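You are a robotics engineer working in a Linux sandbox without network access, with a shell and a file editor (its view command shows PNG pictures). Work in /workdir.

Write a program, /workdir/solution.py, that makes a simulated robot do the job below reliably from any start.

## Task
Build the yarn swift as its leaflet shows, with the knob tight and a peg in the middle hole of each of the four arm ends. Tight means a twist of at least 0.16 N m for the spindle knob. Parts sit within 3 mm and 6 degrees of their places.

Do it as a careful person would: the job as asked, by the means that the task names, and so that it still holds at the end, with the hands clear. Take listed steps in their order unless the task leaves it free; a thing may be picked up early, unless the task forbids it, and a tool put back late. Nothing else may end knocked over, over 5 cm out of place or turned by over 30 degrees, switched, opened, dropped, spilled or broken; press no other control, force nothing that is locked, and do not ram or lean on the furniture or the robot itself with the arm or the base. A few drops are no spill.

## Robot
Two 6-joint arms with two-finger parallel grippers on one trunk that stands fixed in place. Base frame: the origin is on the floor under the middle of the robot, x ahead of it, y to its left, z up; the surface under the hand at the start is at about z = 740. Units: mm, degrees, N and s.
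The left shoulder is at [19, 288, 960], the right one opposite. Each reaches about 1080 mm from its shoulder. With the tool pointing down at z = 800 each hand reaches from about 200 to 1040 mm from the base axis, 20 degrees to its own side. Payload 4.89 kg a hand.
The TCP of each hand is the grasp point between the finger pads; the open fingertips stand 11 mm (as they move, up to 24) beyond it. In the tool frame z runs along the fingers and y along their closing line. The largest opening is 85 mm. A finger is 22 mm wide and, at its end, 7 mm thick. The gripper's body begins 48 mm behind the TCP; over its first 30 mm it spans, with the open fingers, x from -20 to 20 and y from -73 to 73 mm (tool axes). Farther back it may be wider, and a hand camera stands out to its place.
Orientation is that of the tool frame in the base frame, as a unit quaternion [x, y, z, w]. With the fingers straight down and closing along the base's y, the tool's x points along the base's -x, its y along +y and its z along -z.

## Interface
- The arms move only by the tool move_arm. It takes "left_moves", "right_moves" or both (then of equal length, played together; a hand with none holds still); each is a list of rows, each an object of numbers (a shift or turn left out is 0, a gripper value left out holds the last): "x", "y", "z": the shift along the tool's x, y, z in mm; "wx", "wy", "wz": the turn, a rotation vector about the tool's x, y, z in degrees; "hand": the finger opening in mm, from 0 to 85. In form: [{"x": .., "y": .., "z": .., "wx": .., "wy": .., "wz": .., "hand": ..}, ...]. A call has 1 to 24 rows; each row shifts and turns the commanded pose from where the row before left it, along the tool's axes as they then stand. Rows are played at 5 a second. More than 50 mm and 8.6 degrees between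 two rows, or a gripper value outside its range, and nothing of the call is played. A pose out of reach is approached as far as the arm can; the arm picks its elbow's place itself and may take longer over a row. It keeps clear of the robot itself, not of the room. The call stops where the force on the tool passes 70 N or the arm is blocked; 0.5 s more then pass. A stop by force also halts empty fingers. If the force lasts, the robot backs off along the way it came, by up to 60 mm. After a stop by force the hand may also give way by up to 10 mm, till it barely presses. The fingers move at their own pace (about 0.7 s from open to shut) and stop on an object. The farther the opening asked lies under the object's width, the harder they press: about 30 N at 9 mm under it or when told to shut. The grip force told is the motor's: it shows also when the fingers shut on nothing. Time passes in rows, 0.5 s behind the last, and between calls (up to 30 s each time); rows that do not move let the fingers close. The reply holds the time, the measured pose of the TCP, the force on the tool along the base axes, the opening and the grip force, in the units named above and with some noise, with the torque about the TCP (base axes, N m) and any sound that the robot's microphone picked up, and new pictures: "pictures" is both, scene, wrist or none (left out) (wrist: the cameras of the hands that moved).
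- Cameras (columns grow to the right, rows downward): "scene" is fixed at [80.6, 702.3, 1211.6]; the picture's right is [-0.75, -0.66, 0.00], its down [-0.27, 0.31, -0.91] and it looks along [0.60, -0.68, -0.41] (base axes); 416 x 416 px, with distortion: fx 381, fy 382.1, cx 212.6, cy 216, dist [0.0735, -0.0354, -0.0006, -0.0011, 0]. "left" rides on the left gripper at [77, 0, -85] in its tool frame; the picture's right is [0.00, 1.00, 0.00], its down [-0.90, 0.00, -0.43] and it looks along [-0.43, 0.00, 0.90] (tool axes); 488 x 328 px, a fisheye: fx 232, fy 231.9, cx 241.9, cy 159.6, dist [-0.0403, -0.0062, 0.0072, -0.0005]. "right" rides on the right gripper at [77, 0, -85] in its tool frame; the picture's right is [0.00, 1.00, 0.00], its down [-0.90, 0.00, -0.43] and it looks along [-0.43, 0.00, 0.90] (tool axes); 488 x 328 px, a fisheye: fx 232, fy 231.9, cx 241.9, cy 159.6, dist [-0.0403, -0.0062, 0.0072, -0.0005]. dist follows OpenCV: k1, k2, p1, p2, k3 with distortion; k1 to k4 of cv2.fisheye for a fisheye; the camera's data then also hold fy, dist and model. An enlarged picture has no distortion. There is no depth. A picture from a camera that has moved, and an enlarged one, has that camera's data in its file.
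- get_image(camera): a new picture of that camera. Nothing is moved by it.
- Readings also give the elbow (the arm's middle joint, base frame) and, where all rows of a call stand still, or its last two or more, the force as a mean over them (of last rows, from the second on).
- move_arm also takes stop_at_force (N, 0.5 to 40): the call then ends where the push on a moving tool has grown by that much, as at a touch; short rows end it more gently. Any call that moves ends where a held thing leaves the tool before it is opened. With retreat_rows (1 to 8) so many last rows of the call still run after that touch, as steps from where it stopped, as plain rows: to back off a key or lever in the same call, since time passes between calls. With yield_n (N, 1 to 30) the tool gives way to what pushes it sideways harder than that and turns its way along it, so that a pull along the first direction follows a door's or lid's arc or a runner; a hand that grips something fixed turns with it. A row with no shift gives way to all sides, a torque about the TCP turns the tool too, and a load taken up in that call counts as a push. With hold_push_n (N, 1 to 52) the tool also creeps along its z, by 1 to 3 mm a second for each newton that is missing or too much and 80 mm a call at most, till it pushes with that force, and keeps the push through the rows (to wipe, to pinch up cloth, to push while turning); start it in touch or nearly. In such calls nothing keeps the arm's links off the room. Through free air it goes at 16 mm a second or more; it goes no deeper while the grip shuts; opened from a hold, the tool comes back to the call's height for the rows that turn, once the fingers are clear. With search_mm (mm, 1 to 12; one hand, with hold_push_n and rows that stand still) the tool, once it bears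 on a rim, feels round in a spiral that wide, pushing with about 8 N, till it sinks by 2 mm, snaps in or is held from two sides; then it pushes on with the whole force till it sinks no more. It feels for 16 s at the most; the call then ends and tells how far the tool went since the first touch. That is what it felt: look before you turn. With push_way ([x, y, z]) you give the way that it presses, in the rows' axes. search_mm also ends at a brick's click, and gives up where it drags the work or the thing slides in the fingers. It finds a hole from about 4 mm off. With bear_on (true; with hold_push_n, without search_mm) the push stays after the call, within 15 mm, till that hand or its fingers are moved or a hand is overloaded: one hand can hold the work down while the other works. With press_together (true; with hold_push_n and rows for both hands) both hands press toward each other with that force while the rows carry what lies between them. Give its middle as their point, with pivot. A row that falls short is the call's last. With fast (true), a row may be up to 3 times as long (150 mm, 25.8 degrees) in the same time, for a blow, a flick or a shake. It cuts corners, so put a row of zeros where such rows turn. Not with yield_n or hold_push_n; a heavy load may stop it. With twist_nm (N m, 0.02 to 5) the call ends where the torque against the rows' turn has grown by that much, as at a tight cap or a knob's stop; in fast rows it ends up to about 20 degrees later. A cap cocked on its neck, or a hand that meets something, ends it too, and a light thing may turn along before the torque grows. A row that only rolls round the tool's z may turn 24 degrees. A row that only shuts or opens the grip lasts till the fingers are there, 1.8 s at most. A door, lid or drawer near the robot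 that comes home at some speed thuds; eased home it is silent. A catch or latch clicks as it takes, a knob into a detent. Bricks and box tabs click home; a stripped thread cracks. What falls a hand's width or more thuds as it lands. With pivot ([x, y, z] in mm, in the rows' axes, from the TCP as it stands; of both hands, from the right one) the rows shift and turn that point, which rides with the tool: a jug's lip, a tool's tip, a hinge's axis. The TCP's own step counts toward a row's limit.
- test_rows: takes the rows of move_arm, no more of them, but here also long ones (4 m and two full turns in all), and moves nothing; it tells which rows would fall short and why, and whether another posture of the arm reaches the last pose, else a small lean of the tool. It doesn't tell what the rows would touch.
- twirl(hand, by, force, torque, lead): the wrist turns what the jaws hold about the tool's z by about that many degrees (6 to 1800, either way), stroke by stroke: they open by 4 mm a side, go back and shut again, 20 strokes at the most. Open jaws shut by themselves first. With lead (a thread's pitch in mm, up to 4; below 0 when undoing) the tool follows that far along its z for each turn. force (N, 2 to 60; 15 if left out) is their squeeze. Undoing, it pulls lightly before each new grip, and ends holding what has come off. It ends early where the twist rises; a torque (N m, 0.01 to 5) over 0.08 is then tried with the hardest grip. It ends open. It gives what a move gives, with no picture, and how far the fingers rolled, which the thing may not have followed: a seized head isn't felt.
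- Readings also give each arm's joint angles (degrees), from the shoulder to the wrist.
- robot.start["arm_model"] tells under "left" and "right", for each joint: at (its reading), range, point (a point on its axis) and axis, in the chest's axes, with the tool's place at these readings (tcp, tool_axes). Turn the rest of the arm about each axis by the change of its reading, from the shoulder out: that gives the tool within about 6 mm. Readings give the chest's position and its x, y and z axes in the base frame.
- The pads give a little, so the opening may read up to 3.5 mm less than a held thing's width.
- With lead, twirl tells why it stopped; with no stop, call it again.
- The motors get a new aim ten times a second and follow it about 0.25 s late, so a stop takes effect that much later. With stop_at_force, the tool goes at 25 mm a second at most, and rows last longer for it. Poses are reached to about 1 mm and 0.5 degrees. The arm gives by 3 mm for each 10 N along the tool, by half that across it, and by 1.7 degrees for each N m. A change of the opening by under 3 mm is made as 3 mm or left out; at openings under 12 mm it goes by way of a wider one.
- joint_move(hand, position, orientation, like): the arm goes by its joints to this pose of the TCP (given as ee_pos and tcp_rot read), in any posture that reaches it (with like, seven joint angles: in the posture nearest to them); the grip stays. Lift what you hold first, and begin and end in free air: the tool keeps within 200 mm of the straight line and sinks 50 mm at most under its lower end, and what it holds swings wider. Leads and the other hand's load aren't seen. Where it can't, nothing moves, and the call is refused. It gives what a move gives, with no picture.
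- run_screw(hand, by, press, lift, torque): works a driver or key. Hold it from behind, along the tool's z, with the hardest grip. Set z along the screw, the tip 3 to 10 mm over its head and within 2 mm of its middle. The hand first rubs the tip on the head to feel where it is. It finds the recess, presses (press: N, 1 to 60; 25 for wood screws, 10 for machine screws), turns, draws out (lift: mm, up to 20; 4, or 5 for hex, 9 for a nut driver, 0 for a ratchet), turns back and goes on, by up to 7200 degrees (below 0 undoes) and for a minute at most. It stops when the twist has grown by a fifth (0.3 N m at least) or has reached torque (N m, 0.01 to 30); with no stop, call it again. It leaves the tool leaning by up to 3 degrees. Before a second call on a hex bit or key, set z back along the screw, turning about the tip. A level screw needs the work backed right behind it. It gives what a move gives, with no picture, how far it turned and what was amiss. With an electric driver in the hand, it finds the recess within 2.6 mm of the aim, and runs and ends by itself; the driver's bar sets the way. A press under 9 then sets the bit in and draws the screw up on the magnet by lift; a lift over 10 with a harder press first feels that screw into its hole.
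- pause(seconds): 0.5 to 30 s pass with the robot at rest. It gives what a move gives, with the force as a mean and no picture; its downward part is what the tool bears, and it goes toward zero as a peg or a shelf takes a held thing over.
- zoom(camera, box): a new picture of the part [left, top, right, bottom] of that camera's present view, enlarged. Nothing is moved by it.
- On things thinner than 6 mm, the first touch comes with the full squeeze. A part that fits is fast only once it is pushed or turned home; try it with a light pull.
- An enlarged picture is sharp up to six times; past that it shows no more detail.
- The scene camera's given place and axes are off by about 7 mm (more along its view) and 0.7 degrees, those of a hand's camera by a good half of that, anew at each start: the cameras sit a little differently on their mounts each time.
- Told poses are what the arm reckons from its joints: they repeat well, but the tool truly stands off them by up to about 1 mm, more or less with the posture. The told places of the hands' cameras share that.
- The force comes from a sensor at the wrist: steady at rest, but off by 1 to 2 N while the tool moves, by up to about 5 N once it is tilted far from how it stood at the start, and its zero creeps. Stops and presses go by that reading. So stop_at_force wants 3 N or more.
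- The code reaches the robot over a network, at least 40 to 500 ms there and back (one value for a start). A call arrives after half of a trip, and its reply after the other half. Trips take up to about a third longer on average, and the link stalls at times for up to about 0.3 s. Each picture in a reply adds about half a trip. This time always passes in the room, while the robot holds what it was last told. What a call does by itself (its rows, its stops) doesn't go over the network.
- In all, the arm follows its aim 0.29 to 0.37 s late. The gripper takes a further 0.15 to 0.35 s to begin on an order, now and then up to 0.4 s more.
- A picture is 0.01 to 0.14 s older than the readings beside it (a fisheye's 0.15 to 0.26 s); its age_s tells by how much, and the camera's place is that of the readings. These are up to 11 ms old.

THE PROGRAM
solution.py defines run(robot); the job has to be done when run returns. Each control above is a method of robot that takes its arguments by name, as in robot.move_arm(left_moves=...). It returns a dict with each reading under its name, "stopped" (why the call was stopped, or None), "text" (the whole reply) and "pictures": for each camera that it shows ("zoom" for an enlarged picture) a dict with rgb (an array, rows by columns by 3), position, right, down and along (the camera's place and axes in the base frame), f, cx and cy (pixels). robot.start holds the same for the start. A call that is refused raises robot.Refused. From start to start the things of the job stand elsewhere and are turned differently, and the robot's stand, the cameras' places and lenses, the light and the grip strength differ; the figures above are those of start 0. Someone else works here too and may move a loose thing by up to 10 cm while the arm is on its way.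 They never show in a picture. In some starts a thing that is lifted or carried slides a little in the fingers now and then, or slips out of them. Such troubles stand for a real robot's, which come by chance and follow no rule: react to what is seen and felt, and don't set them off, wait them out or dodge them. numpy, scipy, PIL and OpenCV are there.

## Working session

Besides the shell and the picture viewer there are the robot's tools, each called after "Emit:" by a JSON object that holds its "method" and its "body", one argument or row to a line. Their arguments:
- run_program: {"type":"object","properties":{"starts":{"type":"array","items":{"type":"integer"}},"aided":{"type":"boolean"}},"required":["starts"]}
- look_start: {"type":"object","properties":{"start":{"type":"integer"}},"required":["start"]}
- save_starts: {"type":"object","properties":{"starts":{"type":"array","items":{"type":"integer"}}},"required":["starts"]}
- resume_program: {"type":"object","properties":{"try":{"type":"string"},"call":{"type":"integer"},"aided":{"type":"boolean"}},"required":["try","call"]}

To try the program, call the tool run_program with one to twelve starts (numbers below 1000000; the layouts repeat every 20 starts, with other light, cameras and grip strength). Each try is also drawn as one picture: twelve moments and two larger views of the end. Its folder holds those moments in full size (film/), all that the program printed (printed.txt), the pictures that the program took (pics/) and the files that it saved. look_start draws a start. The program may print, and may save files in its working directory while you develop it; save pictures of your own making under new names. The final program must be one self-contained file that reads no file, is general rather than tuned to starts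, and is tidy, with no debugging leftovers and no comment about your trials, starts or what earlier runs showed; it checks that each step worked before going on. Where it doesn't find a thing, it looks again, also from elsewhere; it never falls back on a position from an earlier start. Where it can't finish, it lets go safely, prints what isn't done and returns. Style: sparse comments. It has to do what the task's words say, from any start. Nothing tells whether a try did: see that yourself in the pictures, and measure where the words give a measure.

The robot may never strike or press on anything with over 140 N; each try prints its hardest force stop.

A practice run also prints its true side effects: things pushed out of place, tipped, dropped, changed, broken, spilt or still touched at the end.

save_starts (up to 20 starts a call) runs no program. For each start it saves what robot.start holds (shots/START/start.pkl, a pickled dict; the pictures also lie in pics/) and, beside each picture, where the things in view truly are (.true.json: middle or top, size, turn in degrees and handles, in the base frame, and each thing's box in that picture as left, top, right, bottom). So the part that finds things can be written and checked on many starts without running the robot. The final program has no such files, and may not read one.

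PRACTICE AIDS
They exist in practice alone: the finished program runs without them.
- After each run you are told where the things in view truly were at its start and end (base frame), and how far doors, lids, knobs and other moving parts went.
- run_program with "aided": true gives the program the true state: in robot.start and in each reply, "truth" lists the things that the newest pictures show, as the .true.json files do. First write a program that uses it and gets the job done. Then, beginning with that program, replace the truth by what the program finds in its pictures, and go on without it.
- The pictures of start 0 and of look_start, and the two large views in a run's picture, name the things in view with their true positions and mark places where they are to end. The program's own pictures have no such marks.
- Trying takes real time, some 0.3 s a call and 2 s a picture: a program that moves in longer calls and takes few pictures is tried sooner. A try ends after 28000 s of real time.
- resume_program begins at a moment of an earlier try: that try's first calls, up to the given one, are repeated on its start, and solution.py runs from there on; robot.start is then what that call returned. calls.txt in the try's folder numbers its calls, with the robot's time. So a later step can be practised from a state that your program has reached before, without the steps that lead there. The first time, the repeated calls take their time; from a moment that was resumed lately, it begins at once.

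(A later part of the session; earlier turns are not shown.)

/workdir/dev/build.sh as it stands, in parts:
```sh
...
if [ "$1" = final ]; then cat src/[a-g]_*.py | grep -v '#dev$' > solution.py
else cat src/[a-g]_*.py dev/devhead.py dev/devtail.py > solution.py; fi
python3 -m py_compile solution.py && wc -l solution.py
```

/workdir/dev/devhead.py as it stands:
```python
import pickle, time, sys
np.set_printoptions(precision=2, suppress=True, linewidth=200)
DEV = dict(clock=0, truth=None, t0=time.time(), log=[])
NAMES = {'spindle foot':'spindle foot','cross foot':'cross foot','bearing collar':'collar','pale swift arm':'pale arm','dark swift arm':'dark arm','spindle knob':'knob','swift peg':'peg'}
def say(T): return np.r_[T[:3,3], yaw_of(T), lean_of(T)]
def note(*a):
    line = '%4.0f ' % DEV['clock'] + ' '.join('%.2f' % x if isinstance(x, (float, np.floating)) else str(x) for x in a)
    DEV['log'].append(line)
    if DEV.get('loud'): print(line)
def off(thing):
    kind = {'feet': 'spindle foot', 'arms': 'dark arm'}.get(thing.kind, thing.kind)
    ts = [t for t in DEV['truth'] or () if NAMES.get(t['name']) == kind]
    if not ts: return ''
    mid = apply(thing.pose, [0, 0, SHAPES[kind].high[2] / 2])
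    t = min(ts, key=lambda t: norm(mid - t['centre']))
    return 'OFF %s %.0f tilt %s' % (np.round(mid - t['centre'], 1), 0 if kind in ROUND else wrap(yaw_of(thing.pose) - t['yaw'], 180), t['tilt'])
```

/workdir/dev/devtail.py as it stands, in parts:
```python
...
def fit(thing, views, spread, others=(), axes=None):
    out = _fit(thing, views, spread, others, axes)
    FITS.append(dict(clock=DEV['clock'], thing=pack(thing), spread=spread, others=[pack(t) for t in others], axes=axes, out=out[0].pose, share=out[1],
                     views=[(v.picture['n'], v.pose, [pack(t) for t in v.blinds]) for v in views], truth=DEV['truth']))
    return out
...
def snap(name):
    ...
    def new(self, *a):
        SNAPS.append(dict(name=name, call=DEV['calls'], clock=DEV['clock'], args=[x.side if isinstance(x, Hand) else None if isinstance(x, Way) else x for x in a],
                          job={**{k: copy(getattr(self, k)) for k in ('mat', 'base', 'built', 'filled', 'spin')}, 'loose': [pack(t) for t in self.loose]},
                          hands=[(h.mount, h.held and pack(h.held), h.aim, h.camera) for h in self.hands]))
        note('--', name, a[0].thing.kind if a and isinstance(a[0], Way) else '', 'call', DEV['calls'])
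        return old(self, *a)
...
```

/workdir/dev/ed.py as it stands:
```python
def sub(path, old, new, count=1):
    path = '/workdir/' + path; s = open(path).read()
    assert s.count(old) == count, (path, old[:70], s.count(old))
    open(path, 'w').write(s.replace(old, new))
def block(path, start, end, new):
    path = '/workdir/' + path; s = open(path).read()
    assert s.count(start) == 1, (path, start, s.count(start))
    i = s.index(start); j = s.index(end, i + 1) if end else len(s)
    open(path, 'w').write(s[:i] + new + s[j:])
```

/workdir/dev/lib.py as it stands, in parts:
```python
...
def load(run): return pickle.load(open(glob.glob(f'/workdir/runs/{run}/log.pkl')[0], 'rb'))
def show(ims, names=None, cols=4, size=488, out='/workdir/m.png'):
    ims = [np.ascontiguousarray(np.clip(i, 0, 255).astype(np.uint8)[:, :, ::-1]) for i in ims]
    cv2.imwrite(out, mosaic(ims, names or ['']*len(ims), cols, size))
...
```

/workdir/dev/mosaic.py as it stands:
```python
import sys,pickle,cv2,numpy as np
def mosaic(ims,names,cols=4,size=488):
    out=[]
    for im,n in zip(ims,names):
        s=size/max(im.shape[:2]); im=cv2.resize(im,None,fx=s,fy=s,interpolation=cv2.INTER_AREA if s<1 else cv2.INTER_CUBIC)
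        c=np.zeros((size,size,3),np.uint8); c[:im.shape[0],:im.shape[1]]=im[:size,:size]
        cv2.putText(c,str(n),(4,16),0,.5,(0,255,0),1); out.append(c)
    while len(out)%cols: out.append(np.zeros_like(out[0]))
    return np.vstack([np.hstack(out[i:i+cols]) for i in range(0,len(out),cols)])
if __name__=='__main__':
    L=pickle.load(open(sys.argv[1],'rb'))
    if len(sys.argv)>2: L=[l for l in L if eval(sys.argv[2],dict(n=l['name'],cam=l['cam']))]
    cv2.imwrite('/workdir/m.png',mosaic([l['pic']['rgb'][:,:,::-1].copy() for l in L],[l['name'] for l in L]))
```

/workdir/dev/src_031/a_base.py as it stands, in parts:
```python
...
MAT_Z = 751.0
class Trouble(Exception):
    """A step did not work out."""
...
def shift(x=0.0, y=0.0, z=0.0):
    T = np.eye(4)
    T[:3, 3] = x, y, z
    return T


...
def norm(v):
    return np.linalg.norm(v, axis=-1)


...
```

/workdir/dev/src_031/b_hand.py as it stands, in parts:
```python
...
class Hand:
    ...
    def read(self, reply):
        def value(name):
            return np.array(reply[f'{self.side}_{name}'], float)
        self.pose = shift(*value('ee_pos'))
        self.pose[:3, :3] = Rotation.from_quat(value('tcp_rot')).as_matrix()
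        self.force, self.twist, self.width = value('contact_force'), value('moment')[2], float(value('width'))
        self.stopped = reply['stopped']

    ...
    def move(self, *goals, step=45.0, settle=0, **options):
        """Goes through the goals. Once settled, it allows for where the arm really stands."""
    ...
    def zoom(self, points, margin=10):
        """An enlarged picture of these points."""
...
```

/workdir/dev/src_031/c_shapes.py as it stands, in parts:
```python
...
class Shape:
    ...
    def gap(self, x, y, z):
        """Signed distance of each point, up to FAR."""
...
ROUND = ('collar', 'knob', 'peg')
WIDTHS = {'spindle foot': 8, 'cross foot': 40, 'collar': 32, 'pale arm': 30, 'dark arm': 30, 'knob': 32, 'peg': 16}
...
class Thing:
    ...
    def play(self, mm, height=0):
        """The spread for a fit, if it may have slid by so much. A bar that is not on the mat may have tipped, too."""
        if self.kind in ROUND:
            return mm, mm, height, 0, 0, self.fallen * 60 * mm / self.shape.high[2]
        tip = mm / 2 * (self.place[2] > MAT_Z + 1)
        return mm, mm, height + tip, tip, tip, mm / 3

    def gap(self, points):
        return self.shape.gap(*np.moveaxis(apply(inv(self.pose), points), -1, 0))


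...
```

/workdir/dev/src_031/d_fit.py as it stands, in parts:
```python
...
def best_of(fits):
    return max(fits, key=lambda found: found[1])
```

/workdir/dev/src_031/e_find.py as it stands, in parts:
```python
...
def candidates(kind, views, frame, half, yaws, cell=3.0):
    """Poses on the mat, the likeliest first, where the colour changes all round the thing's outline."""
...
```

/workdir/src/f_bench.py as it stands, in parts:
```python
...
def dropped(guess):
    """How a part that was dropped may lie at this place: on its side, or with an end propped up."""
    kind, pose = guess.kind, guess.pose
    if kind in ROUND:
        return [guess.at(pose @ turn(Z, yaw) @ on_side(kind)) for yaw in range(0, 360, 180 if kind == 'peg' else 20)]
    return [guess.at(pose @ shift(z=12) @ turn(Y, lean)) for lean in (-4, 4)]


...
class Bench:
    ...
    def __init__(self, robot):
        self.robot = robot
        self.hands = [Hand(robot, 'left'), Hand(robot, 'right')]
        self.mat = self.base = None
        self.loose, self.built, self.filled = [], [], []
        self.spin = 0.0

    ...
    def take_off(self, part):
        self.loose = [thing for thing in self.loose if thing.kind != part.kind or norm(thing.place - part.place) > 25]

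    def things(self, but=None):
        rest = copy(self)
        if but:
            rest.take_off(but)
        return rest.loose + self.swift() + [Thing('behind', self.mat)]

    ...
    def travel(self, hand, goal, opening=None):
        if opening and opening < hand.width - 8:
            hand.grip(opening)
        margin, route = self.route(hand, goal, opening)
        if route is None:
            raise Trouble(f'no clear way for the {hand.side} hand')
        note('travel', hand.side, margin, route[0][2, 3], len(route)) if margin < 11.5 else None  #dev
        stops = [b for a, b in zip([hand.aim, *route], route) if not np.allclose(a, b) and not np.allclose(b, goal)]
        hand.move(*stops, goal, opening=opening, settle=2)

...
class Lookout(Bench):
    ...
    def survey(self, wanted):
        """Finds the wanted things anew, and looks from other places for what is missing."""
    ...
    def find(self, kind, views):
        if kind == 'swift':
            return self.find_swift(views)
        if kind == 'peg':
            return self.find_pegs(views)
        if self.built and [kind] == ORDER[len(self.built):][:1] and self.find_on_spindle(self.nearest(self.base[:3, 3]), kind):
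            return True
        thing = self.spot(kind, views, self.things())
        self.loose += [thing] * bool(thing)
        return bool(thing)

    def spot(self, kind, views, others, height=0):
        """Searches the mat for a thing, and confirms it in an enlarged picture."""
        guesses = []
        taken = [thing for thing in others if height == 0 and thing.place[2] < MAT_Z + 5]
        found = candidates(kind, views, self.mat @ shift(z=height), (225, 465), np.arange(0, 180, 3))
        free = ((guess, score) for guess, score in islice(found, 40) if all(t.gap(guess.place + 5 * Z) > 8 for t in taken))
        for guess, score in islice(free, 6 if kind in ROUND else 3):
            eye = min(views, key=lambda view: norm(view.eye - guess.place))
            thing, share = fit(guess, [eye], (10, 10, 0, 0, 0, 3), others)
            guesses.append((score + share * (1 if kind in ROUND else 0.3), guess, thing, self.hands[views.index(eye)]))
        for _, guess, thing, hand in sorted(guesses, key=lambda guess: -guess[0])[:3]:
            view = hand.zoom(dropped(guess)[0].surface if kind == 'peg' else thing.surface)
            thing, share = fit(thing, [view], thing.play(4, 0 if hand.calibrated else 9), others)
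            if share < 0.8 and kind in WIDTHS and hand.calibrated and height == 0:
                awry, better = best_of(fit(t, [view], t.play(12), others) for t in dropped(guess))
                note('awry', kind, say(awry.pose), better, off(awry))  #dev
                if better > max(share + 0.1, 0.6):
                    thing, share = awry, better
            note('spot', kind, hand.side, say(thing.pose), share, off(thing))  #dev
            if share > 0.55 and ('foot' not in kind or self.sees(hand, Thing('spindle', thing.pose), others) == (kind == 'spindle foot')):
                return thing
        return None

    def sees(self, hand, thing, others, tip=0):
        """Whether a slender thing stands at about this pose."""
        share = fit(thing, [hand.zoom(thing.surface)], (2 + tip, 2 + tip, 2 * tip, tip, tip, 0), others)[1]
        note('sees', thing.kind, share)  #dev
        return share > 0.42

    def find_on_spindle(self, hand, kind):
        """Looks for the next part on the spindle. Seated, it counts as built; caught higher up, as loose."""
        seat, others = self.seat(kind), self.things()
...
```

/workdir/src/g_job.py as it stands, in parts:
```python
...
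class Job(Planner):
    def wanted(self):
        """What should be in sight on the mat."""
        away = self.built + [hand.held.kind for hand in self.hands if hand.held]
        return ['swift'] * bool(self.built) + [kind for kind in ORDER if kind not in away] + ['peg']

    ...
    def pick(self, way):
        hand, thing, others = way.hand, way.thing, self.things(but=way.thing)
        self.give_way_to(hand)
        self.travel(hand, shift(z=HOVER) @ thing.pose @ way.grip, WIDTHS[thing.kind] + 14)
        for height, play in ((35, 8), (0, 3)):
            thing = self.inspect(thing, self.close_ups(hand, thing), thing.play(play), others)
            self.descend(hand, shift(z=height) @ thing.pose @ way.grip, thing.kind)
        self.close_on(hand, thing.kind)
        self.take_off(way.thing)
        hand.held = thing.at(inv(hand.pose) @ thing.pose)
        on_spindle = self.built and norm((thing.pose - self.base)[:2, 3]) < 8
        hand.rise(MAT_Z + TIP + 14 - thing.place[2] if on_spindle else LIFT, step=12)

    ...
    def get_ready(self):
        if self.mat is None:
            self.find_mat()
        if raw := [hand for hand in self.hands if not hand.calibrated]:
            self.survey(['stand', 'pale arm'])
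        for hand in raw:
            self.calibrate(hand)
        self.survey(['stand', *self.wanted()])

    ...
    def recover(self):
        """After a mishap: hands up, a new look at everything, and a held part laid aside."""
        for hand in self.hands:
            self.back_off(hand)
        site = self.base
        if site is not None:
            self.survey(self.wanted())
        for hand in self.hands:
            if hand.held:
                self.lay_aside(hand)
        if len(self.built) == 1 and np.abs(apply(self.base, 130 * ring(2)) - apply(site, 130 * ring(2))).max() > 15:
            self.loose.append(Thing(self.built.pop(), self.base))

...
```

```bash
cd /workdir && python3 - <<'E'
exec(open('dev/ed.py').read())
block('src/f_bench.py', "        thing = self.spot(kind, views, self.things())\n", "    def sees(self", '''        thing = self.spot(kind, views, self.things())
        self.loose += [thing] * bool(thing)
        return bool(thing)

    def guesses(self, kind, views, others, height):
        """The likeliest places for a thing at this height: as first seen, as fitted, and the nearest hand."""
        ranked = []
        taken = [thing for thing in others if height == 0 and thing.place[2] < MAT_Z + 5]
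        found = candidates(kind, views, self.mat @ shift(z=height), (225, 465), np.arange(0, 180, 3))
        free = ((guess, score) for guess, score in islice(found, 40) if all(t.gap(guess.place + 5 * Z) > 8 for t in taken))
        for guess, score in islice(free, 6 if kind in ROUND else 3):
            eye = min(views, key=lambda view: norm(view.eye - guess.place))
            thing, share = fit(guess, [eye], (10, 10, 0, 0, 0, 3), others)
            ranked.append((score + share * (1 if kind in ('collar', 'knob') else 0.3), guess, thing, self.hands[views.index(eye)]))
        return [entry[1:] for entry in sorted(ranked, key=lambda entry: -entry[0])[:3]]

    def spot(self, kind, views, others, height=0):
        """Searches the mat for a thing, and confirms it in an enlarged picture. A dropped part may lie on another."""
        best, merit, adrift = None, 0.55, kind in self.lifted and height == 0
        for guess, thing, hand in (g for z in ((0, 17) if adrift else (height,)) for g in self.guesses(kind, views, others, z)):
            view = hand.zoom(dropped(guess)[0].surface if kind == 'peg' else thing.surface)
            thing, share = (None, 0) if kind == 'peg' else fit(thing, [view], thing.play(4, 0 if hand.calibrated else 9), others)
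            if share < 0.8 and adrift:
                awry, better = best_of(fit(t, [view], t.play(12), others) for t in dropped(guess))
                note('awry', kind, say(awry.pose), better, off(awry))  #dev
                if better > max(share + 0.1, 0.74):
                    thing, share = awry, better
            note('spot', kind, hand.side, say(thing.pose), share, off(thing)) if thing else None  #dev
            if share > merit and ('foot' not in kind or self.sees(hand, Thing('spindle', thing.pose), others) == (kind == 'spindle foot')):
                best, merit = thing, share
            if merit > (0.8 if adrift else 0.55):
                break
        return best

''')
sub('src/f_bench.py', "self.loose, self.built, self.filled = [], [], []", "self.loose, self.built, self.filled, self.lifted = [], [], [], []")
sub('src/f_bench.py', "hand.move(*stops, goal, opening=opening, settle=2)", "hand.move(*stops, goal, step=22 if hand.held else 45, opening=opening, settle=2)")
sub('src/g_job.py', "        self.take_off(way.thing)\n        hand.held", "        self.take_off(way.thing)\n        self.lifted.append(thing.kind)\n        hand.held")
sub('src/g_job.py', "return ['swift'] * bool(self.built) + [kind", "return ['stand'] + ['swift'] * bool(self.built) + [kind")
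sub('src/g_job.py', "self.survey(['stand', *self.wanted()])", "self.survey(self.wanted())")
sub('dev/devtail.py', "'filled', 'spin')", "'filled', 'spin', 'lifted')")
E
grep -n "def wanted" -A5 src/g_job.py; grep -n "def survey" -A18 src/f_bench.py
```

```text
10:    def wanted(self):
11-        """What should be in sight on the mat."""
12-        away = self.built + [hand.held.kind for hand in self.hands if hand.held]
13-        return ['stand'] + ['swift'] * bool(self.built) + [kind for kind in ORDER if kind not in away] + ['peg']
14-
15-    # ------------------------------------------------------------ handling
172:    def survey(self, wanted):
173-        """Finds the wanted things anew, and looks from other places for what is missing."""
174-        missing = list(wanted)
175-        self.loose = [thing for thing in self.loose if thing.kind not in wanted]
176-        for x, y, z, yaw in ((-40, 210, 300, 0), (40, 170, 260, 0), (-50, 300, 230, -25), (-20, 150, 280, 40)):
177-            for hand in self.hands:
178-                self.travel(hand, self.mat @ level(x, y * hand.sign, z, yaw * hand.sign) @ DOWN, None if hand.held else 85)
179-            views = [hand.look() for hand in self.hands]
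180-            if 'stand' in missing:
181-                found = next(candidates('mat', views, self.mat, (230, 470), np.arange(-2, 2.1, 0.5)), None)
182-                self.mat = found[0].pose if found else self.mat
183-            missing = [kind for kind in missing if not self.find(kind, views)]
184-            if not missing:
185-                return
186-        raise Trouble('not found: ' + ', '.join(missing))
187-
188-    def find(self, kind, views):
189-        if kind == 'swift':
190-            return self.find_swift(views)
```

```bash
cd /workdir && python3 - <<'E'
exec(open('dev/ed.py').read())
sub('src/f_bench.py', "self.loose, self.built, self.filled, self.lifted = [], [], [], []", "self.loose, self.built, self.filled = [], [], []")
sub('src/g_job.py', "        self.lifted.append(thing.kind)\n", "")
sub('dev/devtail.py', "'filled', 'spin', 'lifted')", "'filled', 'spin')")
sub('src/f_bench.py', "        best, merit, adrift = None, 0.55, kind in self.lifted and height == 0\n", "        best, merit = None, 0.55\n        adrift = kind == 'peg' or (kind in WIDTHS and kind not in self.built and self.base is not None)\n")
sub('src/f_bench.py', """        missing = list(wanted)
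        self.loose = [thing for thing in self.loose if thing.kind not in wanted]
""", """        missing, known = list(wanted), self.loose
        self.loose = [thing for thing in known if thing.kind not in wanted]
""")
sub('src/f_bench.py', """        raise Trouble('not found: ' + ', '.join(missing))""", """        self.loose += [thing for thing in known if thing.kind in missing]
        raise Trouble('not found: ' + ', '.join(missing))""")
E
sh dev/build.sh && python3 dev/undef.py
```

```text
1527 solution.py
undefined {'STATE'}
attrs {'__dict__'}
unused {None, 'sys', '_', 'X', 'onward', '__getattr__'}
```

Emit:
{"method": "run_program", "body": {
  "starts": [20,22,31,32,33,34,35,36,37,38,39,41],
  "aided": true
}}

```text
start 20: the program ran to its end; ended at 721 s after 493 calls; force stops 0; side effects: none; picture: runs/033_start20/film.png
truly, at the start (base frame, mm): spindle foot middle [786.0, 3.0, 790.0], turned 80.0 degrees; cross foot middle [677.0, 274.0, 760.0], turned 92.0 degrees; bearing collar middle [597.0, 314.0, 766.0], turned 39.0 degrees; pale swift arm middle [526.0, 248.0, 759.0], turned -89.0 degrees; dark swift arm middle [595.0, -135.0, 759.0], turned -89.0 degrees; swift peg middle [691.0, -213.0, 810.0], turned -89.0 degrees; swift peg middle [692.0, -273.0, 810.0], turned -89.0 degrees; swift peg middle [751.0, -212.0, 810.0], turned -89.0 degrees; swift peg middle [752.0, -272.0, 810.0], turned -89.0 degrees; spindle knob middle [667.0, -95.0, 764.0], turned -16.0 degrees; swift board middle [665.0, 61.0, 753.0], turned -89.0 degrees; yellow baby jumper middle [972.0, -209.0, 769.0], its own corners (two of the hem, then the upper outer ends) [[931.0, -138.0, 746.0], [1038.0, -319.0, 749.0], [1023.0, -179.0, 748.0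], [1015.0, -181.0, 745.0]], the middle of its top edge [1009.0, -152.0, 759.0], 21% lying open; finishing basket middle [975.0, -225.0, 780.0], turned -90.0 degrees
truly, at the end (base frame, mm): spindle foot middle [650.0, 50.0, 790.0], turned 122.0 degrees; cross foot middle [650.0, 50.0, 760.0], turned 32.0 degrees; bearing collar middle [650.0, 50.0, 784.0], turned 40.0 degrees; pale swift arm middle [650.0, 50.0, 807.0], turned 121.0 degrees; dark swift arm middle [650.0, 50.0, 807.0], turned 32.0 degrees; swift peg middle [773.0, 126.0, 858.0], turned 77.0 degrees; swift peg middle [575.0, 172.0, 859.0], turned 77.0 degrees; swift peg middle [528.0, -25.0, 859.0], turned -74.0 degrees; swift peg middle [725.0, -73.0, 859.0], turned 167.0 degrees; spindle knob middle [650.0, 50.0, 830.0], turned -6.0 degrees
The swift is built.
clock 721 real 1128

start 22: the program ran to its end; ended at 710 s after 476 calls; force stops 0; side effects: none; picture: runs/033_start22/film.png
truly, at the start (base frame, mm): spindle foot middle [802.0, -34.0, 790.0], turned 86.0 degrees; cross foot middle [655.0, 480.0, 760.0], turned -118.0 degrees; bearing collar middle [778.0, 370.0, 766.0], turned -100.0 degrees; pale swift arm middle [521.0, 350.0, 759.0], turned -91.0 degrees; dark swift arm middle [577.0, -36.0, 759.0], turned -91.0 degrees; swift peg middle [670.0, -117.0, 810.0], turned -91.0 degrees; swift peg middle [670.0, -177.0, 810.0], turned -91.0 degrees; swift peg middle [730.0, -118.0, 810.0], turned -91.0 degrees; swift peg middle [729.0, -178.0, 810.0], turned -91.0 degrees; spindle knob middle [632.0, 23.0, 764.0], turned -90.0 degrees; swift leaflet middle [974.0, 304.0, 873.0], turned -91.0 degrees; swift board middle [654.0, 158.0, 753.0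], turned -91.0 degrees
truly, at the end (base frame, mm): spindle foot middle [622.0, 137.0, 790.0], turned 16.0 degrees; cross foot middle [622.0, 137.0, 760.0], turned 106.0 degrees; bearing collar middle [622.0, 137.0, 784.0], turned -133.0 degrees; pale swift arm middle [622.0, 136.0, 807.0], turned -166.0 degrees; dark swift arm middle [622.0, 136.0, 807.0], turned -75.0 degrees; swift peg middle [761.0, 172.0, 859.0], turned -61.0 degrees; swift peg middle [483.0, 101.0, 859.0], turned -31.0 degrees; swift peg middle [586.0, 276.0, 860.0], turned -105.0 degrees; swift peg middle [659.0, -3.0, 858.0], turned -30.0 degrees; spindle knob middle [622.0, 137.0, 830.0], turned -84.0 degrees
The swift is built.
clock 710 real 1152

start 31: the program ran to its end; ended at 414 s after 250 calls; force stops 0; side effects: none; picture: runs/033_start31/film.png
truly, at the start (base frame, mm): spindle foot middle [802.0, 38.0, 790.0], turned 70.0 degrees; cross foot middle [760.0, 346.0, 760.0], turned -104.0 degrees; bearing collar middle [660.0, 318.0, 766.0], turned -74.0 degrees; pale swift arm middle [575.0, 250.0, 759.0], turned -90.0 degrees; dark swift arm middle [636.0, -135.0, 759.0], turned -90.0 degrees; swift peg middle [730.0, -215.0, 810.0], turned -90.0 degrees; swift peg middle [730.0, -275.0, 810.0], turned -90.0 degrees; swift peg middle [790.0, -215.0, 810.0], turned -90.0 degrees; swift peg middle [790.0, -275.0, 810.0], turned -90.0 degrees; spindle knob middle [718.0, -162.0, 764.0], turned 136.0 degrees; swift board middle [710.0, 60.0, 753.0], turned -90.0 degrees
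truly, at the end (base frame, mm): spindle foot middle [696.0, -3.0, 790.0], turned 120.0 degrees; cross foot middle [696.0, -3.0, 760.0], turned -150.0 degrees; bearing collar middle [696.0, -3.0, 784.0], turned -102.0 degrees; pale swift arm middle [696.0, -3.0, 807.0], turned -63.0 degrees; dark swift arm middle [696.0, -3.0, 807.0], turned 28.0 degrees; swift peg middle [730.0, -215.0, 810.0], turned -90.0 degrees; swift peg middle [730.0, -275.0, 810.0], turned -90.0 degrees; swift peg middle [790.0, -215.0, 810.0], turned -90.0 degrees; swift peg middle [790.0, -275.0, 810.0], turned -90.0 degrees; spindle knob middle [718.0, -162.0, 764.0], turned 136.0 degrees
Mishap: no way to bring the knob to its place
Mishap: no way to bring the knob to its place
Mishap: no way to bring the knob to its place
Mishap: no way to bring the knob to its place
Mishap: no way to bring the knob to its place
Not done: build, tighten, set_pegs
clock 413 real 492

start 32: the program ran to its end; ended at 905 s after 495 calls; force stops 0; side effects: none; picture: runs/033_start32/film.png
truly, at the start (base frame, mm): spindle foot middle [798.0, 51.0, 790.0], turned -45.0 degrees; cross foot middle [801.0, 349.0, 760.0], turned -75.0 degrees; bearing collar middle [707.0, 336.0, 766.0], turned -59.0 degrees; pale swift arm middle [613.0, 240.0, 759.0], turned -90.0 degrees; dark swift arm middle [675.0, -145.0, 759.0], turned -90.0 degrees; swift peg middle [769.0, -224.0, 810.0], turned -90.0 degrees; swift peg middle [769.0, -284.0, 810.0], turned -90.0 degrees; swift peg middle [829.0, -224.0, 810.0], turned -90.0 degrees; swift peg middle [829.0, -284.0, 810.0], turned -90.0 degrees; spindle knob middle [724.0, -97.0, 764.0], turned -166.0 degrees; swift board middle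 [748.0, 50.0, 753.0], turned -90.0 degrees
truly, at the end (base frame, mm): spindle foot middle [720.0, 60.0, 790.0], turned -53.0 degrees; cross foot middle [720.0, 60.0, 760.0], turned -143.0 degrees; bearing collar middle [720.0, 60.0, 784.0], turned -84.0 degrees; pale swift arm middle [720.0, 60.0, 807.0], turned 127.0 degrees; dark swift arm middle [719.0, 60.0, 807.0], turned -143.0 degrees; swift peg middle [834.0, 146.0, 859.0], turned 82.0 degrees; swift peg middle [633.0, 174.0, 859.0], turned 67.0 degrees; swift peg middle [604.0, -26.0, 859.0], turned -67.0 degrees; swift peg middle [806.0, -57.0, 859.0], turned 83.0 degrees; spindle knob middle [720.0, 60.0, 830.0], turned -137.0 degrees
Mishap: the knob is not where it should be
The swift is built.
clock 905 real 1345

start 33: the program ran to its end; ended at 820 s after 517 calls; force stops 0; side effects: none; picture: runs/033_start33/film.png
truly, at the start (base frame, mm): spindle foot middle [716.0, 84.0, 790.0], turned -98.0 degrees; cross foot middle [642.0, 215.0, 760.0], turned -91.0 degrees; bearing collar middle [585.0, 277.0, 766.0], turned -85.0 degrees; pale swift arm middle [470.0, 154.0, 759.0], turned -91.0 degrees; dark swift arm middle [523.0, -232.0, 759.0], turned -91.0 degrees; swift peg middle [616.0, -314.0, 810.0], turned -91.0 degrees; swift peg middle [615.0, -374.0, 810.0], turned -91.0 degrees; swift peg middle [676.0, -315.0, 810.0], turned -91.0 degrees; swift peg middle [675.0, -375.0, 810.0], turned -91.0 degrees; spindle knob middle [587.0, -218.0, 764.0], turned 13.0 degrees; swift leaflet middle [916.0, 130.0, 873.0], turned -89.0 degrees; swift board middle [602.0, -39.0, 753.0], turned -91.0 degrees; yellow baby jumper middle [922.0, -309.0, 769.0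], its own corners (two of the hem, then the upper outer ends) [[881.0, -238.0, 746.0], [988.0, -420.0, 749.0], [973.0, -280.0, 748.0], [965.0, -281.0, 745.0]], the middle of its top edge [959.0, -252.0, 759.0], 21% lying open; finishing basket middle [925.0, -325.0, 780.0], turned -90.0 degrees
truly, at the end (base frame, mm): spindle foot middle [587.0, -58.0, 790.0], turned -129.0 degrees; cross foot middle [587.0, -58.0, 760.0], turned -39.0 degrees; bearing collar middle [587.0, -58.0, 784.0], turned -107.0 degrees; pale swift arm middle [587.0, -59.0, 807.0], turned -129.0 degrees; dark swift arm middle [587.0, -58.0, 807.0], turned -39.0 degrees; swift peg middle [496.0, -170.0, 859.0], turned -84.0 degrees; swift peg middle [678.0, 53.0, 859.0], turned -54.0 degrees; swift peg middle [475.0, 33.0, 858.0], turned -84.0 degrees; swift peg middle [699.0, -149.0, 859.0], turned -84.0 degrees; spindle knob middle [587.0, -58.0, 830.0], turned 41.0 degrees
Mishap: the spindle foot is not where it should be
The swift is built.
clock 820 real 1280

start 34: the program ran to its end; ended at 729 s after 506 calls; force stops 0; side effects: none; picture: runs/033_start34/film.png
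truly, at the start (base frame, mm): spindle foot middle [911.0, 19.0, 790.0], turned -86.0 degrees; cross foot middle [843.0, 316.0, 760.0], turned 80.0 degrees; bearing collar middle [739.0, 322.0, 766.0], turned -89.0 degrees; pale swift arm middle [629.0, 295.0, 759.0], turned -89.0 degrees; dark swift arm middle [695.0, -89.0, 759.0], turned -89.0 degrees; swift peg middle [790.0, -168.0, 810.0], turned -89.0 degrees; swift peg middle [790.0, -228.0, 810.0], turned -89.0 degrees; swift peg middle [850.0, -167.0, 810.0], turned -89.0 degrees; swift peg middle [850.0, -227.0, 810.0], turned -89.0 degrees; spindle knob middle [774.0, -93.0, 764.0], turned -89.0 degrees; swift board middle [766.0, 107.0, 753.0], turned -89.0 degrees
truly, at the end (base frame, mm): spindle foot middle [734.0, 61.0, 790.0], turned -53.0 degrees; cross foot middle [734.0, 61.0, 760.0], turned 37.0 degrees; bearing collar middle [734.0, 61.0, 784.0], turned -135.0 degrees; pale swift arm middle [734.0, 61.0, 807.0], turned 127.0 degrees; dark swift arm middle [734.0, 61.0, 807.0], turned -143.0 degrees; swift peg middle [850.0, 147.0, 859.0], turned 82.0 degrees; swift peg middle [647.0, 176.0, 859.0], turned 67.0 degrees; swift peg middle [619.0, -26.0, 858.0], turned -68.0 degrees; swift peg middle [820.0, -55.0, 859.0], turned 172.0 degrees; spindle knob middle [734.0, 61.0, 830.0], turned -73.0 degrees
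The swift is built.
clock 729 real 1178

start 35: the program ran to its end; ended at 765 s after 490 calls; force stops 0; side effects: none; picture: runs/033_start35/film.png
truly, at the start (base frame, mm): spindle foot middle [755.0, 170.0, 790.0], turned -43.0 degrees; cross foot middle [731.0, 424.0, 760.0], turned -88.0 degrees; bearing collar middle [652.0, 366.0, 766.0], turned 103.0 degrees; pale swift arm middle [564.0, 353.0, 759.0], turned -88.0 degrees; dark swift arm middle [638.0, -29.0, 759.0], turned -88.0 degrees; swift peg middle [735.0, -106.0, 810.0], turned -88.0 degrees; swift peg middle [737.0, -166.0, 810.0], turned -88.0 degrees; swift peg middle [795.0, -104.0, 810.0], turned -88.0 degrees; swift peg middle [797.0, -164.0, 810.0], turned -88.0 degrees; spindle knob middle [717.0, -32.0, 764.0], turned -88.0 degrees; swift board middle [705.0, 168.0, 753.0], turned -88.0 degrees
truly, at the end (base frame, mm): spindle foot middle [674.0, 122.0, 790.0], turned -51.0 degrees; cross foot middle [674.0, 122.0, 760.0], turned -141.0 degrees; bearing collar middle [674.0, 122.0, 784.0], turned 57.0 degrees; pale swift arm middle [674.0, 122.0, 807.0], turned 129.0 degrees; dark swift arm middle [674.0, 122.0, 807.0], turned -141.0 degrees; swift peg middle [787.0, 213.0, 858.0], turned 84.0 degrees; swift peg middle [582.0, 236.0, 859.0], turned 69.0 degrees; swift peg middle [562.0, 31.0, 858.0], turned -66.0 degrees; swift peg middle [764.0, 10.0, 859.0], turned 172.0 degrees; spindle knob middle [674.0, 122.0, 830.0], turned -57.0 degrees
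The swift is built.
clock 765 real 1206

start 36: the program ran to its end; ended at 957 s after 527 calls; force stops 0; side effects: none; picture: runs/033_start36/film.png
truly, at the start (base frame, mm): spindle foot middle [703.0, 18.0, 790.0], turned -70.0 degrees; cross foot middle [656.0, 354.0, 760.0], turned -93.0 degrees; bearing collar middle [779.0, 295.0, 766.0], turned -140.0 degrees; pale swift arm middle [521.0, 234.0, 759.0], turned -89.0 degrees; dark swift arm middle [588.0, -150.0, 759.0], turned -89.0 degrees; swift peg middle [683.0, -229.0, 810.0], turned -89.0 degrees; swift peg middle [684.0, -289.0, 810.0], turned -89.0 degrees; swift peg middle [743.0, -228.0, 810.0], turned -89.0 degrees; swift peg middle [744.0, -288.0, 810.0], turned -89.0 degrees; spindle knob middle [664.0, -173.0, 764.0], turned -74.0 degrees; swift board middle [659.0, 46.0, 753.0], turned -89.0 degrees; swift leaflet middle [952.0, 201.0, 873.0], turned -90.0 degrees
truly, at the end (base frame, mm): spindle foot middle [633.0, 143.0, 790.0], turned -149.0 degrees; cross foot middle [632.0, 143.0, 760.0], turned -59.0 degrees; bearing collar middle [633.0, 143.0, 784.0], turned -153.0 degrees; pale swift arm middle [633.0, 142.0, 807.0], turned 29.0 degrees; dark swift arm middle [633.0, 143.0, 807.0], turned 119.0 degrees; swift peg middle [562.0, 268.0, 859.0], turned 60.0 degrees; swift peg middle [759.0, 212.0, 859.0], turned 164.0 degrees; swift peg middle [508.0, 72.0, 859.0], turned -73.0 degrees; swift peg middle [703.0, 17.0, 859.0], turned 134.0 degrees; spindle knob middle [633.0, 143.0, 830.0], turned -50.0 degrees
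Mishap: the dark arm is not where it should be
The swift is built.
clock 957 real 1468

start 37: the program ran to its end; ended at 749 s after 508 calls; force stops 0; side effects: none; picture: runs/033_start37/film.png
truly, at the start (base frame, mm): spindle foot middle [774.0, -12.0, 790.0], turned 101.0 degrees; cross foot middle [770.0, 269.0, 760.0], turned 110.0 degrees; bearing collar middle [634.0, 315.0, 766.0], turned -177.0 degrees; pale swift arm middle [514.0, 199.0, 759.0], turned -90.0 degrees; dark swift arm middle [578.0, -186.0, 759.0], turned -90.0 degrees; swift peg middle [672.0, -265.0, 810.0], turned -90.0 degrees; swift peg middle [673.0, -325.0, 810.0], turned -90.0 degrees; swift peg middle [732.0, -265.0, 810.0], turned -90.0 degrees; swift peg middle [733.0, -325.0, 810.0], turned -90.0 degrees; spindle knob middle [657.0, -190.0, 764.0], turned -90.0 degrees; swift board middle [650.0, 10.0, 753.0], turned -90.0 degrees; swift leaflet middle [982.0, 120.0, 873.0], turned -89.0 degrees
truly, at the end (base frame, mm): spindle foot middle [632.0, 131.0, 790.0], turned 121.0 degrees; cross foot middle [632.0, 131.0, 760.0], turned -149.0 degrees; bearing collar middle [632.0, 130.0, 784.0], turned -167.0 degrees; pale swift arm middle [632.0, 131.0, 807.0], turned 121.0 degrees; dark swift arm middle [632.0, 130.0, 807.0], turned -149.0 degrees; swift peg middle [557.0, 253.0, 859.0], turned 62.0 degrees; swift peg middle [756.0, 205.0, 858.0], turned 166.0 degrees; swift peg middle [508.0, 56.0, 858.0], turned -60.0 degrees; swift peg middle [706.0, 7.0, 859.0], turned 166.0 degrees; spindle knob middle [632.0, 131.0, 830.0], turned -67.0 degrees
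Mishap: the pale arm slipped out of the fingers
The swift is built.
clock 749 real 1143

start 38: the program ran to its end; ended at 794 s after 495 calls; force stops 0; side effects: none; picture: runs/033_start38/film.png
truly, at the start (base frame, mm): spindle foot middle [724.0, 83.0, 790.0], turned -120.0 degrees; cross foot middle [690.0, 365.0, 760.0], turned -91.0 degrees; bearing collar middle [758.0, 366.0, 766.0], turned 41.0 degrees; pale swift arm middle [518.0, 304.0, 759.0], turned -91.0 degrees; dark swift arm middle [570.0, -82.0, 759.0], turned -91.0 degrees; swift peg middle [663.0, -164.0, 810.0], turned -91.0 degrees; swift peg middle [661.0, -224.0, 810.0], turned -91.0 degrees; swift peg middle [723.0, -166.0, 810.0], turned -91.0 degrees; swift peg middle [721.0, -226.0, 810.0], turned -91.0 degrees; spindle knob middle [661.0, -106.0, 764.0], turned -81.0 degrees; swift board middle [649.0, 111.0, 753.0], turned -91.0 degrees; swift leaflet middle [979.0, 254.0, 873.0], turned -89.0 degrees
truly, at the end (base frame, mm): spindle foot middle [631.0, 112.0, 790.0], turned -59.0 degrees; cross foot middle [631.0, 112.0, 760.0], turned -149.0 degrees; bearing collar middle [631.0, 111.0, 784.0], turned 10.0 degrees; pale swift arm middle [631.0, 112.0, 807.0], turned -59.0 degrees; dark swift arm middle [631.0, 112.0, 807.0], turned -148.0 degrees; swift peg middle [509.0, 36.0, 859.0], turned -103.0 degrees; swift peg middle [556.0, 235.0, 859.0], turned -14.0 degrees; swift peg middle [756.0, 188.0, 859.0], turned -58.0 degrees; swift peg middle [707.0, -12.0, 859.0], turned -104.0 degrees; spindle knob middle [631.0, 112.0, 830.0], turned -57.0 degrees
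The swift is built.
clock 794 real 1239

start 39: the program ran to its end; ended at 742 s after 501 calls; force stops 0; side effects: none; picture: runs/033_start39/film.png
truly, at the start (base frame, mm): spindle foot middle [670.0, 169.0, 790.0], turned -100.0 degrees; cross foot middle [618.0, 389.0, 760.0], turned -19.0 degrees; bearing collar middle [507.0, 261.0, 766.0], turned 25.0 degrees; pale swift arm middle [440.0, 78.0, 759.0], turned -88.0 degrees; dark swift arm middle [531.0, -152.0, 759.0], turned -88.0 degrees; swift peg middle [627.0, -229.0, 810.0], turned -88.0 degrees; swift peg middle [629.0, -289.0, 810.0], turned -88.0 degrees; swift peg middle [687.0, -227.0, 810.0], turned -88.0 degrees; swift peg middle [689.0, -287.0, 810.0], turned -88.0 degrees; spindle knob middle [590.0, -154.0, 764.0], turned -54.0 degrees; swift board middle [599.0, 46.0, 753.0], turned -88.0 degrees; yellow baby jumper middle [922.0, -209.0, 769.0], its own corners (two of the hem, then the upper outer ends) [[881.0, -138.0, 746.0], [988.0, -319.0, 749.0], [973.0, -179.0, 748.0], [965.0, -181.0, 745.0]], the middle of its top edge [959.0, -152.0, 759.0], 21% lying open; finishing basket middle [925.0, -225.0, 780.0], turned -90.0 degrees
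truly, at the end (base frame, mm): spindle foot middle [579.0, 165.0, 790.0], turned -57.0 degrees; cross foot middle [579.0, 165.0, 760.0], turned 33.0 degrees; bearing collar middle [579.0, 165.0, 784.0], turned 7.0 degrees; pale swift arm middle [579.0, 164.0, 807.0], turned 124.0 degrees; dark swift arm middle [579.0, 164.0, 807.0], turned -146.0 degrees; swift peg middle [500.0, 284.0, 859.0], turned 64.0 degrees; swift peg middle [700.0, 245.0, 859.0], turned 168.0 degrees; swift peg middle [459.0, 85.0, 859.0], turned -57.0 degrees; swift peg middle [659.0, 44.0, 859.0], turned 168.0 degrees; spindle knob middle [579.0, 165.0, 830.0], turned -21.0 degrees
Mishap: the knob slipped out of the fingers
The swift is built.
clock 742 real 1223

start 41: the program ran to its end; ended at 704 s after 498 calls; force stops 0; side effects: none; picture: runs/033_start41/film.png
truly, at the start (base frame, mm): spindle foot middle [887.0, -127.0, 790.0], turned 89.0 degrees; cross foot middle [851.0, 212.0, 760.0], turned -86.0 degrees; bearing collar middle [732.0, 284.0, 766.0], turned -125.0 degrees; pale swift arm middle [625.0, 200.0, 759.0], turned -90.0 degrees; dark swift arm middle [683.0, -185.0, 759.0], turned -90.0 degrees; swift peg middle [777.0, -266.0, 810.0], turned -90.0 degrees; swift peg middle [776.0, -326.0, 810.0], turned -90.0 degrees; swift peg middle [837.0, -266.0, 810.0], turned -90.0 degrees; swift peg middle [836.0, -326.0, 810.0], turned -90.0 degrees; spindle knob middle [748.0, -137.0, 764.0], turned 74.0 degrees; swift board middle [759.0, 9.0, 753.0], turned -90.0 degrees; yellow baby jumper middle [1072.0, -259.0, 769.0], its own corners (two of the hem, then the upper outer ends) [[1031.0, -188.0, 746.0], [1138.0, -369.0, 749.0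], [1123.0, -229.0, 748.0], [1115.0, -231.0, 745.0]], the middle of its top edge [1109.0, -202.0, 759.0], 21% lying open
truly, at the end (base frame, mm): spindle foot middle [728.0, 50.0, 790.0], turned 127.0 degrees; cross foot middle [728.0, 51.0, 760.0], turned -143.0 degrees; bearing collar middle [728.0, 50.0, 784.0], turned -124.0 degrees; pale swift arm middle [728.0, 50.0, 807.0], turned 126.0 degrees; dark swift arm middle [728.0, 50.0, 807.0], turned 36.0 degrees; swift peg middle [844.0, 135.0, 859.0], turned 82.0 degrees; swift peg middle [813.0, -66.0, 859.0], turned 82.0 degrees; swift peg middle [612.0, -35.0, 858.0], turned -69.0 degrees; swift peg middle [642.0, 166.0, 859.0], turned 81.0 degrees; spindle knob middle [728.0, 50.0, 830.0], turned 101.0 degrees
The swift is built.
clock 704 real 1177
```

```bash
cd /workdir; cp -r src dev/src_033; grep -E "site|-- pick|put |TROUBLE|dragged|on spindle" runs/033_start31/notes.txt | cut -c1-120 | head -30; grep -B3 -A3 TROUBLE runs/033_start39/notes.txt | cut -c1-120; grep -A12 TROUBLE runs/033_start39/notes.txt | grep "spot knob" | cut -c1-120;  grep -B3 -h TROUBLE runs/033_start3[2367]/notes.txt | cut -c1-120
```

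```text
  70 site [-10. -60.   0. 120.   0.] 33.41
  70 -- pick dark arm call 49
 119 put dark arm [ 0.79 -0.74 -0.41  0.16  0.15] [0.4 0.5 0.9]
 122 -- pick spindle foot call 70
 150 put spindle foot [ 0.41  0.28 -0.12 -0.21  0.37] [0.6 0.8 0.6]
 154 -- pick cross foot call 89
 194 dragged [-0.28  0.6 ]
 198 on spindle cross foot [ 0.13 -0.26 -0.49 -0.06  0.25] 0.98 OFF [ 0.5  0.3 -0.5] -0 tilt 0
 198 -- pick collar call 114
 242 dragged [0.04 0.16]
 246 on spindle collar [ 0.02 -0.28  0.86 -0.    1.11] 0.98 OFF [0.3 0.4 0.9] 0 tilt 0
 246 -- pick pale arm call 137
 300 dragged [-2.34 -0.35]
 304 on spindle pale arm [-0.67 -0.   -0.79 -3.17  0.34] 0.96 OFF [ 0.3  0.9 -0.8] -0 tilt 0
 304 -- pick dark arm call 163
 341 dragged [ 0.37 -0.23]
 344 on spindle dark arm [ 0.59  0.2  -0.63  1.01  0.26] 0.96 OFF [ 1.   0.8 -0.6] -0 tilt 0
 344 TROUBLE no way to bring the knob to its place
 354 on spindle knob [ 0.53 -0.63 -7.33  0.    0.43] 0.15 OFF [-22.9 156.4  58.7] 0 tilt 0
 366 TROUBLE no way to bring the knob to its place
 375 on spindle knob [ 1.57 -0.06 -8.42  0.    0.58] 0.19 OFF [-22.  156.1  57.6] 0 tilt 0
 375 TROUBLE no way to bring the knob to its place
 387 on spindle knob [  1.29  -0.12 -10.53   0.     0.63] 0.35 OFF [-22.2 156.   55.5] 0 tilt 0
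 387 TROUBLE no way to bring the knob to its place
 399 on spindle knob [  1.19  -0.38 -10.16   0.     0.45] 0.15 OFF [-22.3 156.   55.8] 0 tilt 0
 399 TROUBLE no way to bring the knob to its place
 279 see knob [-0.14 -0.38 -0.    0.    0.  ] 0.69 OFF [-1.  1.  0.] 0 tilt 0
 284 gripped knob left 31.10 [0.5 0.8 0.8]
 285 -- stack  call 176
 287 TROUBLE the knob slipped out of the fingers
 287 -- recover  call 177
 295 spot stand right [ 658.59 -258.41  751.     91.78    0.  ] 0.93 
 295 spot arms left [631.71 217.19 798.15  44.28   0.13] 0.81 OFF [-0.3  0.2 -0.9] 0 tilt 0
 295 spot knob right [599.27 -68.06 751.     1.5    0.  ] 0.79 OFF [ 0.3 -1.1  0. ] 0 tilt 0
 295 spot knob left [519.93 306.76 751.     1.5    0.  ] 0.16 OFF [-79.1 373.8   0. ] 0 tilt 0
 295 spot knob left [630.4 275.3 751.    1.5   0. ] 0.26 OFF [ 31.4 342.3   0. ] 0 tilt 0
 313 -- pick knob call 168
 318 see knob [-1.    0.69 -0.   -0.    0.  ] 1.00 OFF [-0.7  1.2 -0. ] 0 tilt 0
 322 see knob [-0.02  0.44  0.   -0.    0.  ] 0.00 OFF [ -4.5 -77.4  -0. ] 0 tilt 0
 322 TROUBLE the knob is not where it should be
--
 105 see dark arm [ 0.11 -0.02 -0.   -0.02  0.  ] 0.92 OFF [-0.1  0.8 -0. ] 0 tilt 0
 105 -- pick spindle foot call 69
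 111 see spindle foot [-6.3   9.61  0.    1.27  0.  ] 0.10 OFF [ 6.7 62.6 -0. ] 0 tilt 0
 111 TROUBLE the spindle foot is not where it should be
--
 776 peg level [-1.   1.9  8.7]
 779   lands [ 0.11 -1.4  -5.84]
 784 see dark arm [ 2.09  0.14  0.04 -0.09  3.57] 0.23 OFF [-0.3  0.3 -4. ] 0 tilt 7
 784 TROUBLE the dark arm is not where it should be
--
 205 see pale arm [-0.56  0.16 -0.   -0.02  0.  ] 0.97 OFF [ 0.  -0.4  0. ] 0 tilt 0
 210 gripped pale arm left 30.00 [-0.3  0.3  0.6]
 211 -- stack  call 133
 212 TROUBLE the pale arm slipped out of the fingers
```

```bash
cd /workdir && sed -n 40,80p dev/plansim.py; cat > /tmp/a.py <<'E'
exec(open('/workdir/dev/lib.py').read())
log = load('033_start31')
ims = [cv2.imdecode(p['rgb'], 1) for p in log['pics'] if p.get('model') == 'fisheye'][-2:]
show(ims, None, 2, 488)
E
timeout 100 python3 /tmp/a.py
```

```text
            carry(b, w, TIP - SEATS[k][2,3] + 14 if b.built else 20); b.built.append(k)
    b.base = shift(*(b.turning_site(w.hand) - b.base[:3,3])) @ b.base
    t0 = time.time()
    while len(b.filled) < 4:
        ways = b.peg_ways(b.spin)
        if ways:
            e = min(ways, key=lambda e: ways[e].cost); carry(b, ways[e], 30); b.filled.append(e); out.append('p%d' % e)
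        else:
            b.spin = max((0, 180, 90, -90), key=lambda spin: len(b.peg_ways(spin)) - spin % 180 / 200 - abs(wrap(spin - b.spin)) / 900); out.append('spin%d' % b.spin)
            if len(out) > 30: raise Trouble('loop')
    return ' '.join(out) + ' %.1fs ' % (time.time() - t0) + ' '.join(l[5:24] for l in DEV['log'] if 'travel' in l)
if __name__ == '__main__':
    for s, items in layouts():
        try: print(s, simulate(bench(s, items)))
        except Trouble as e: print(s, '!!', e)
```

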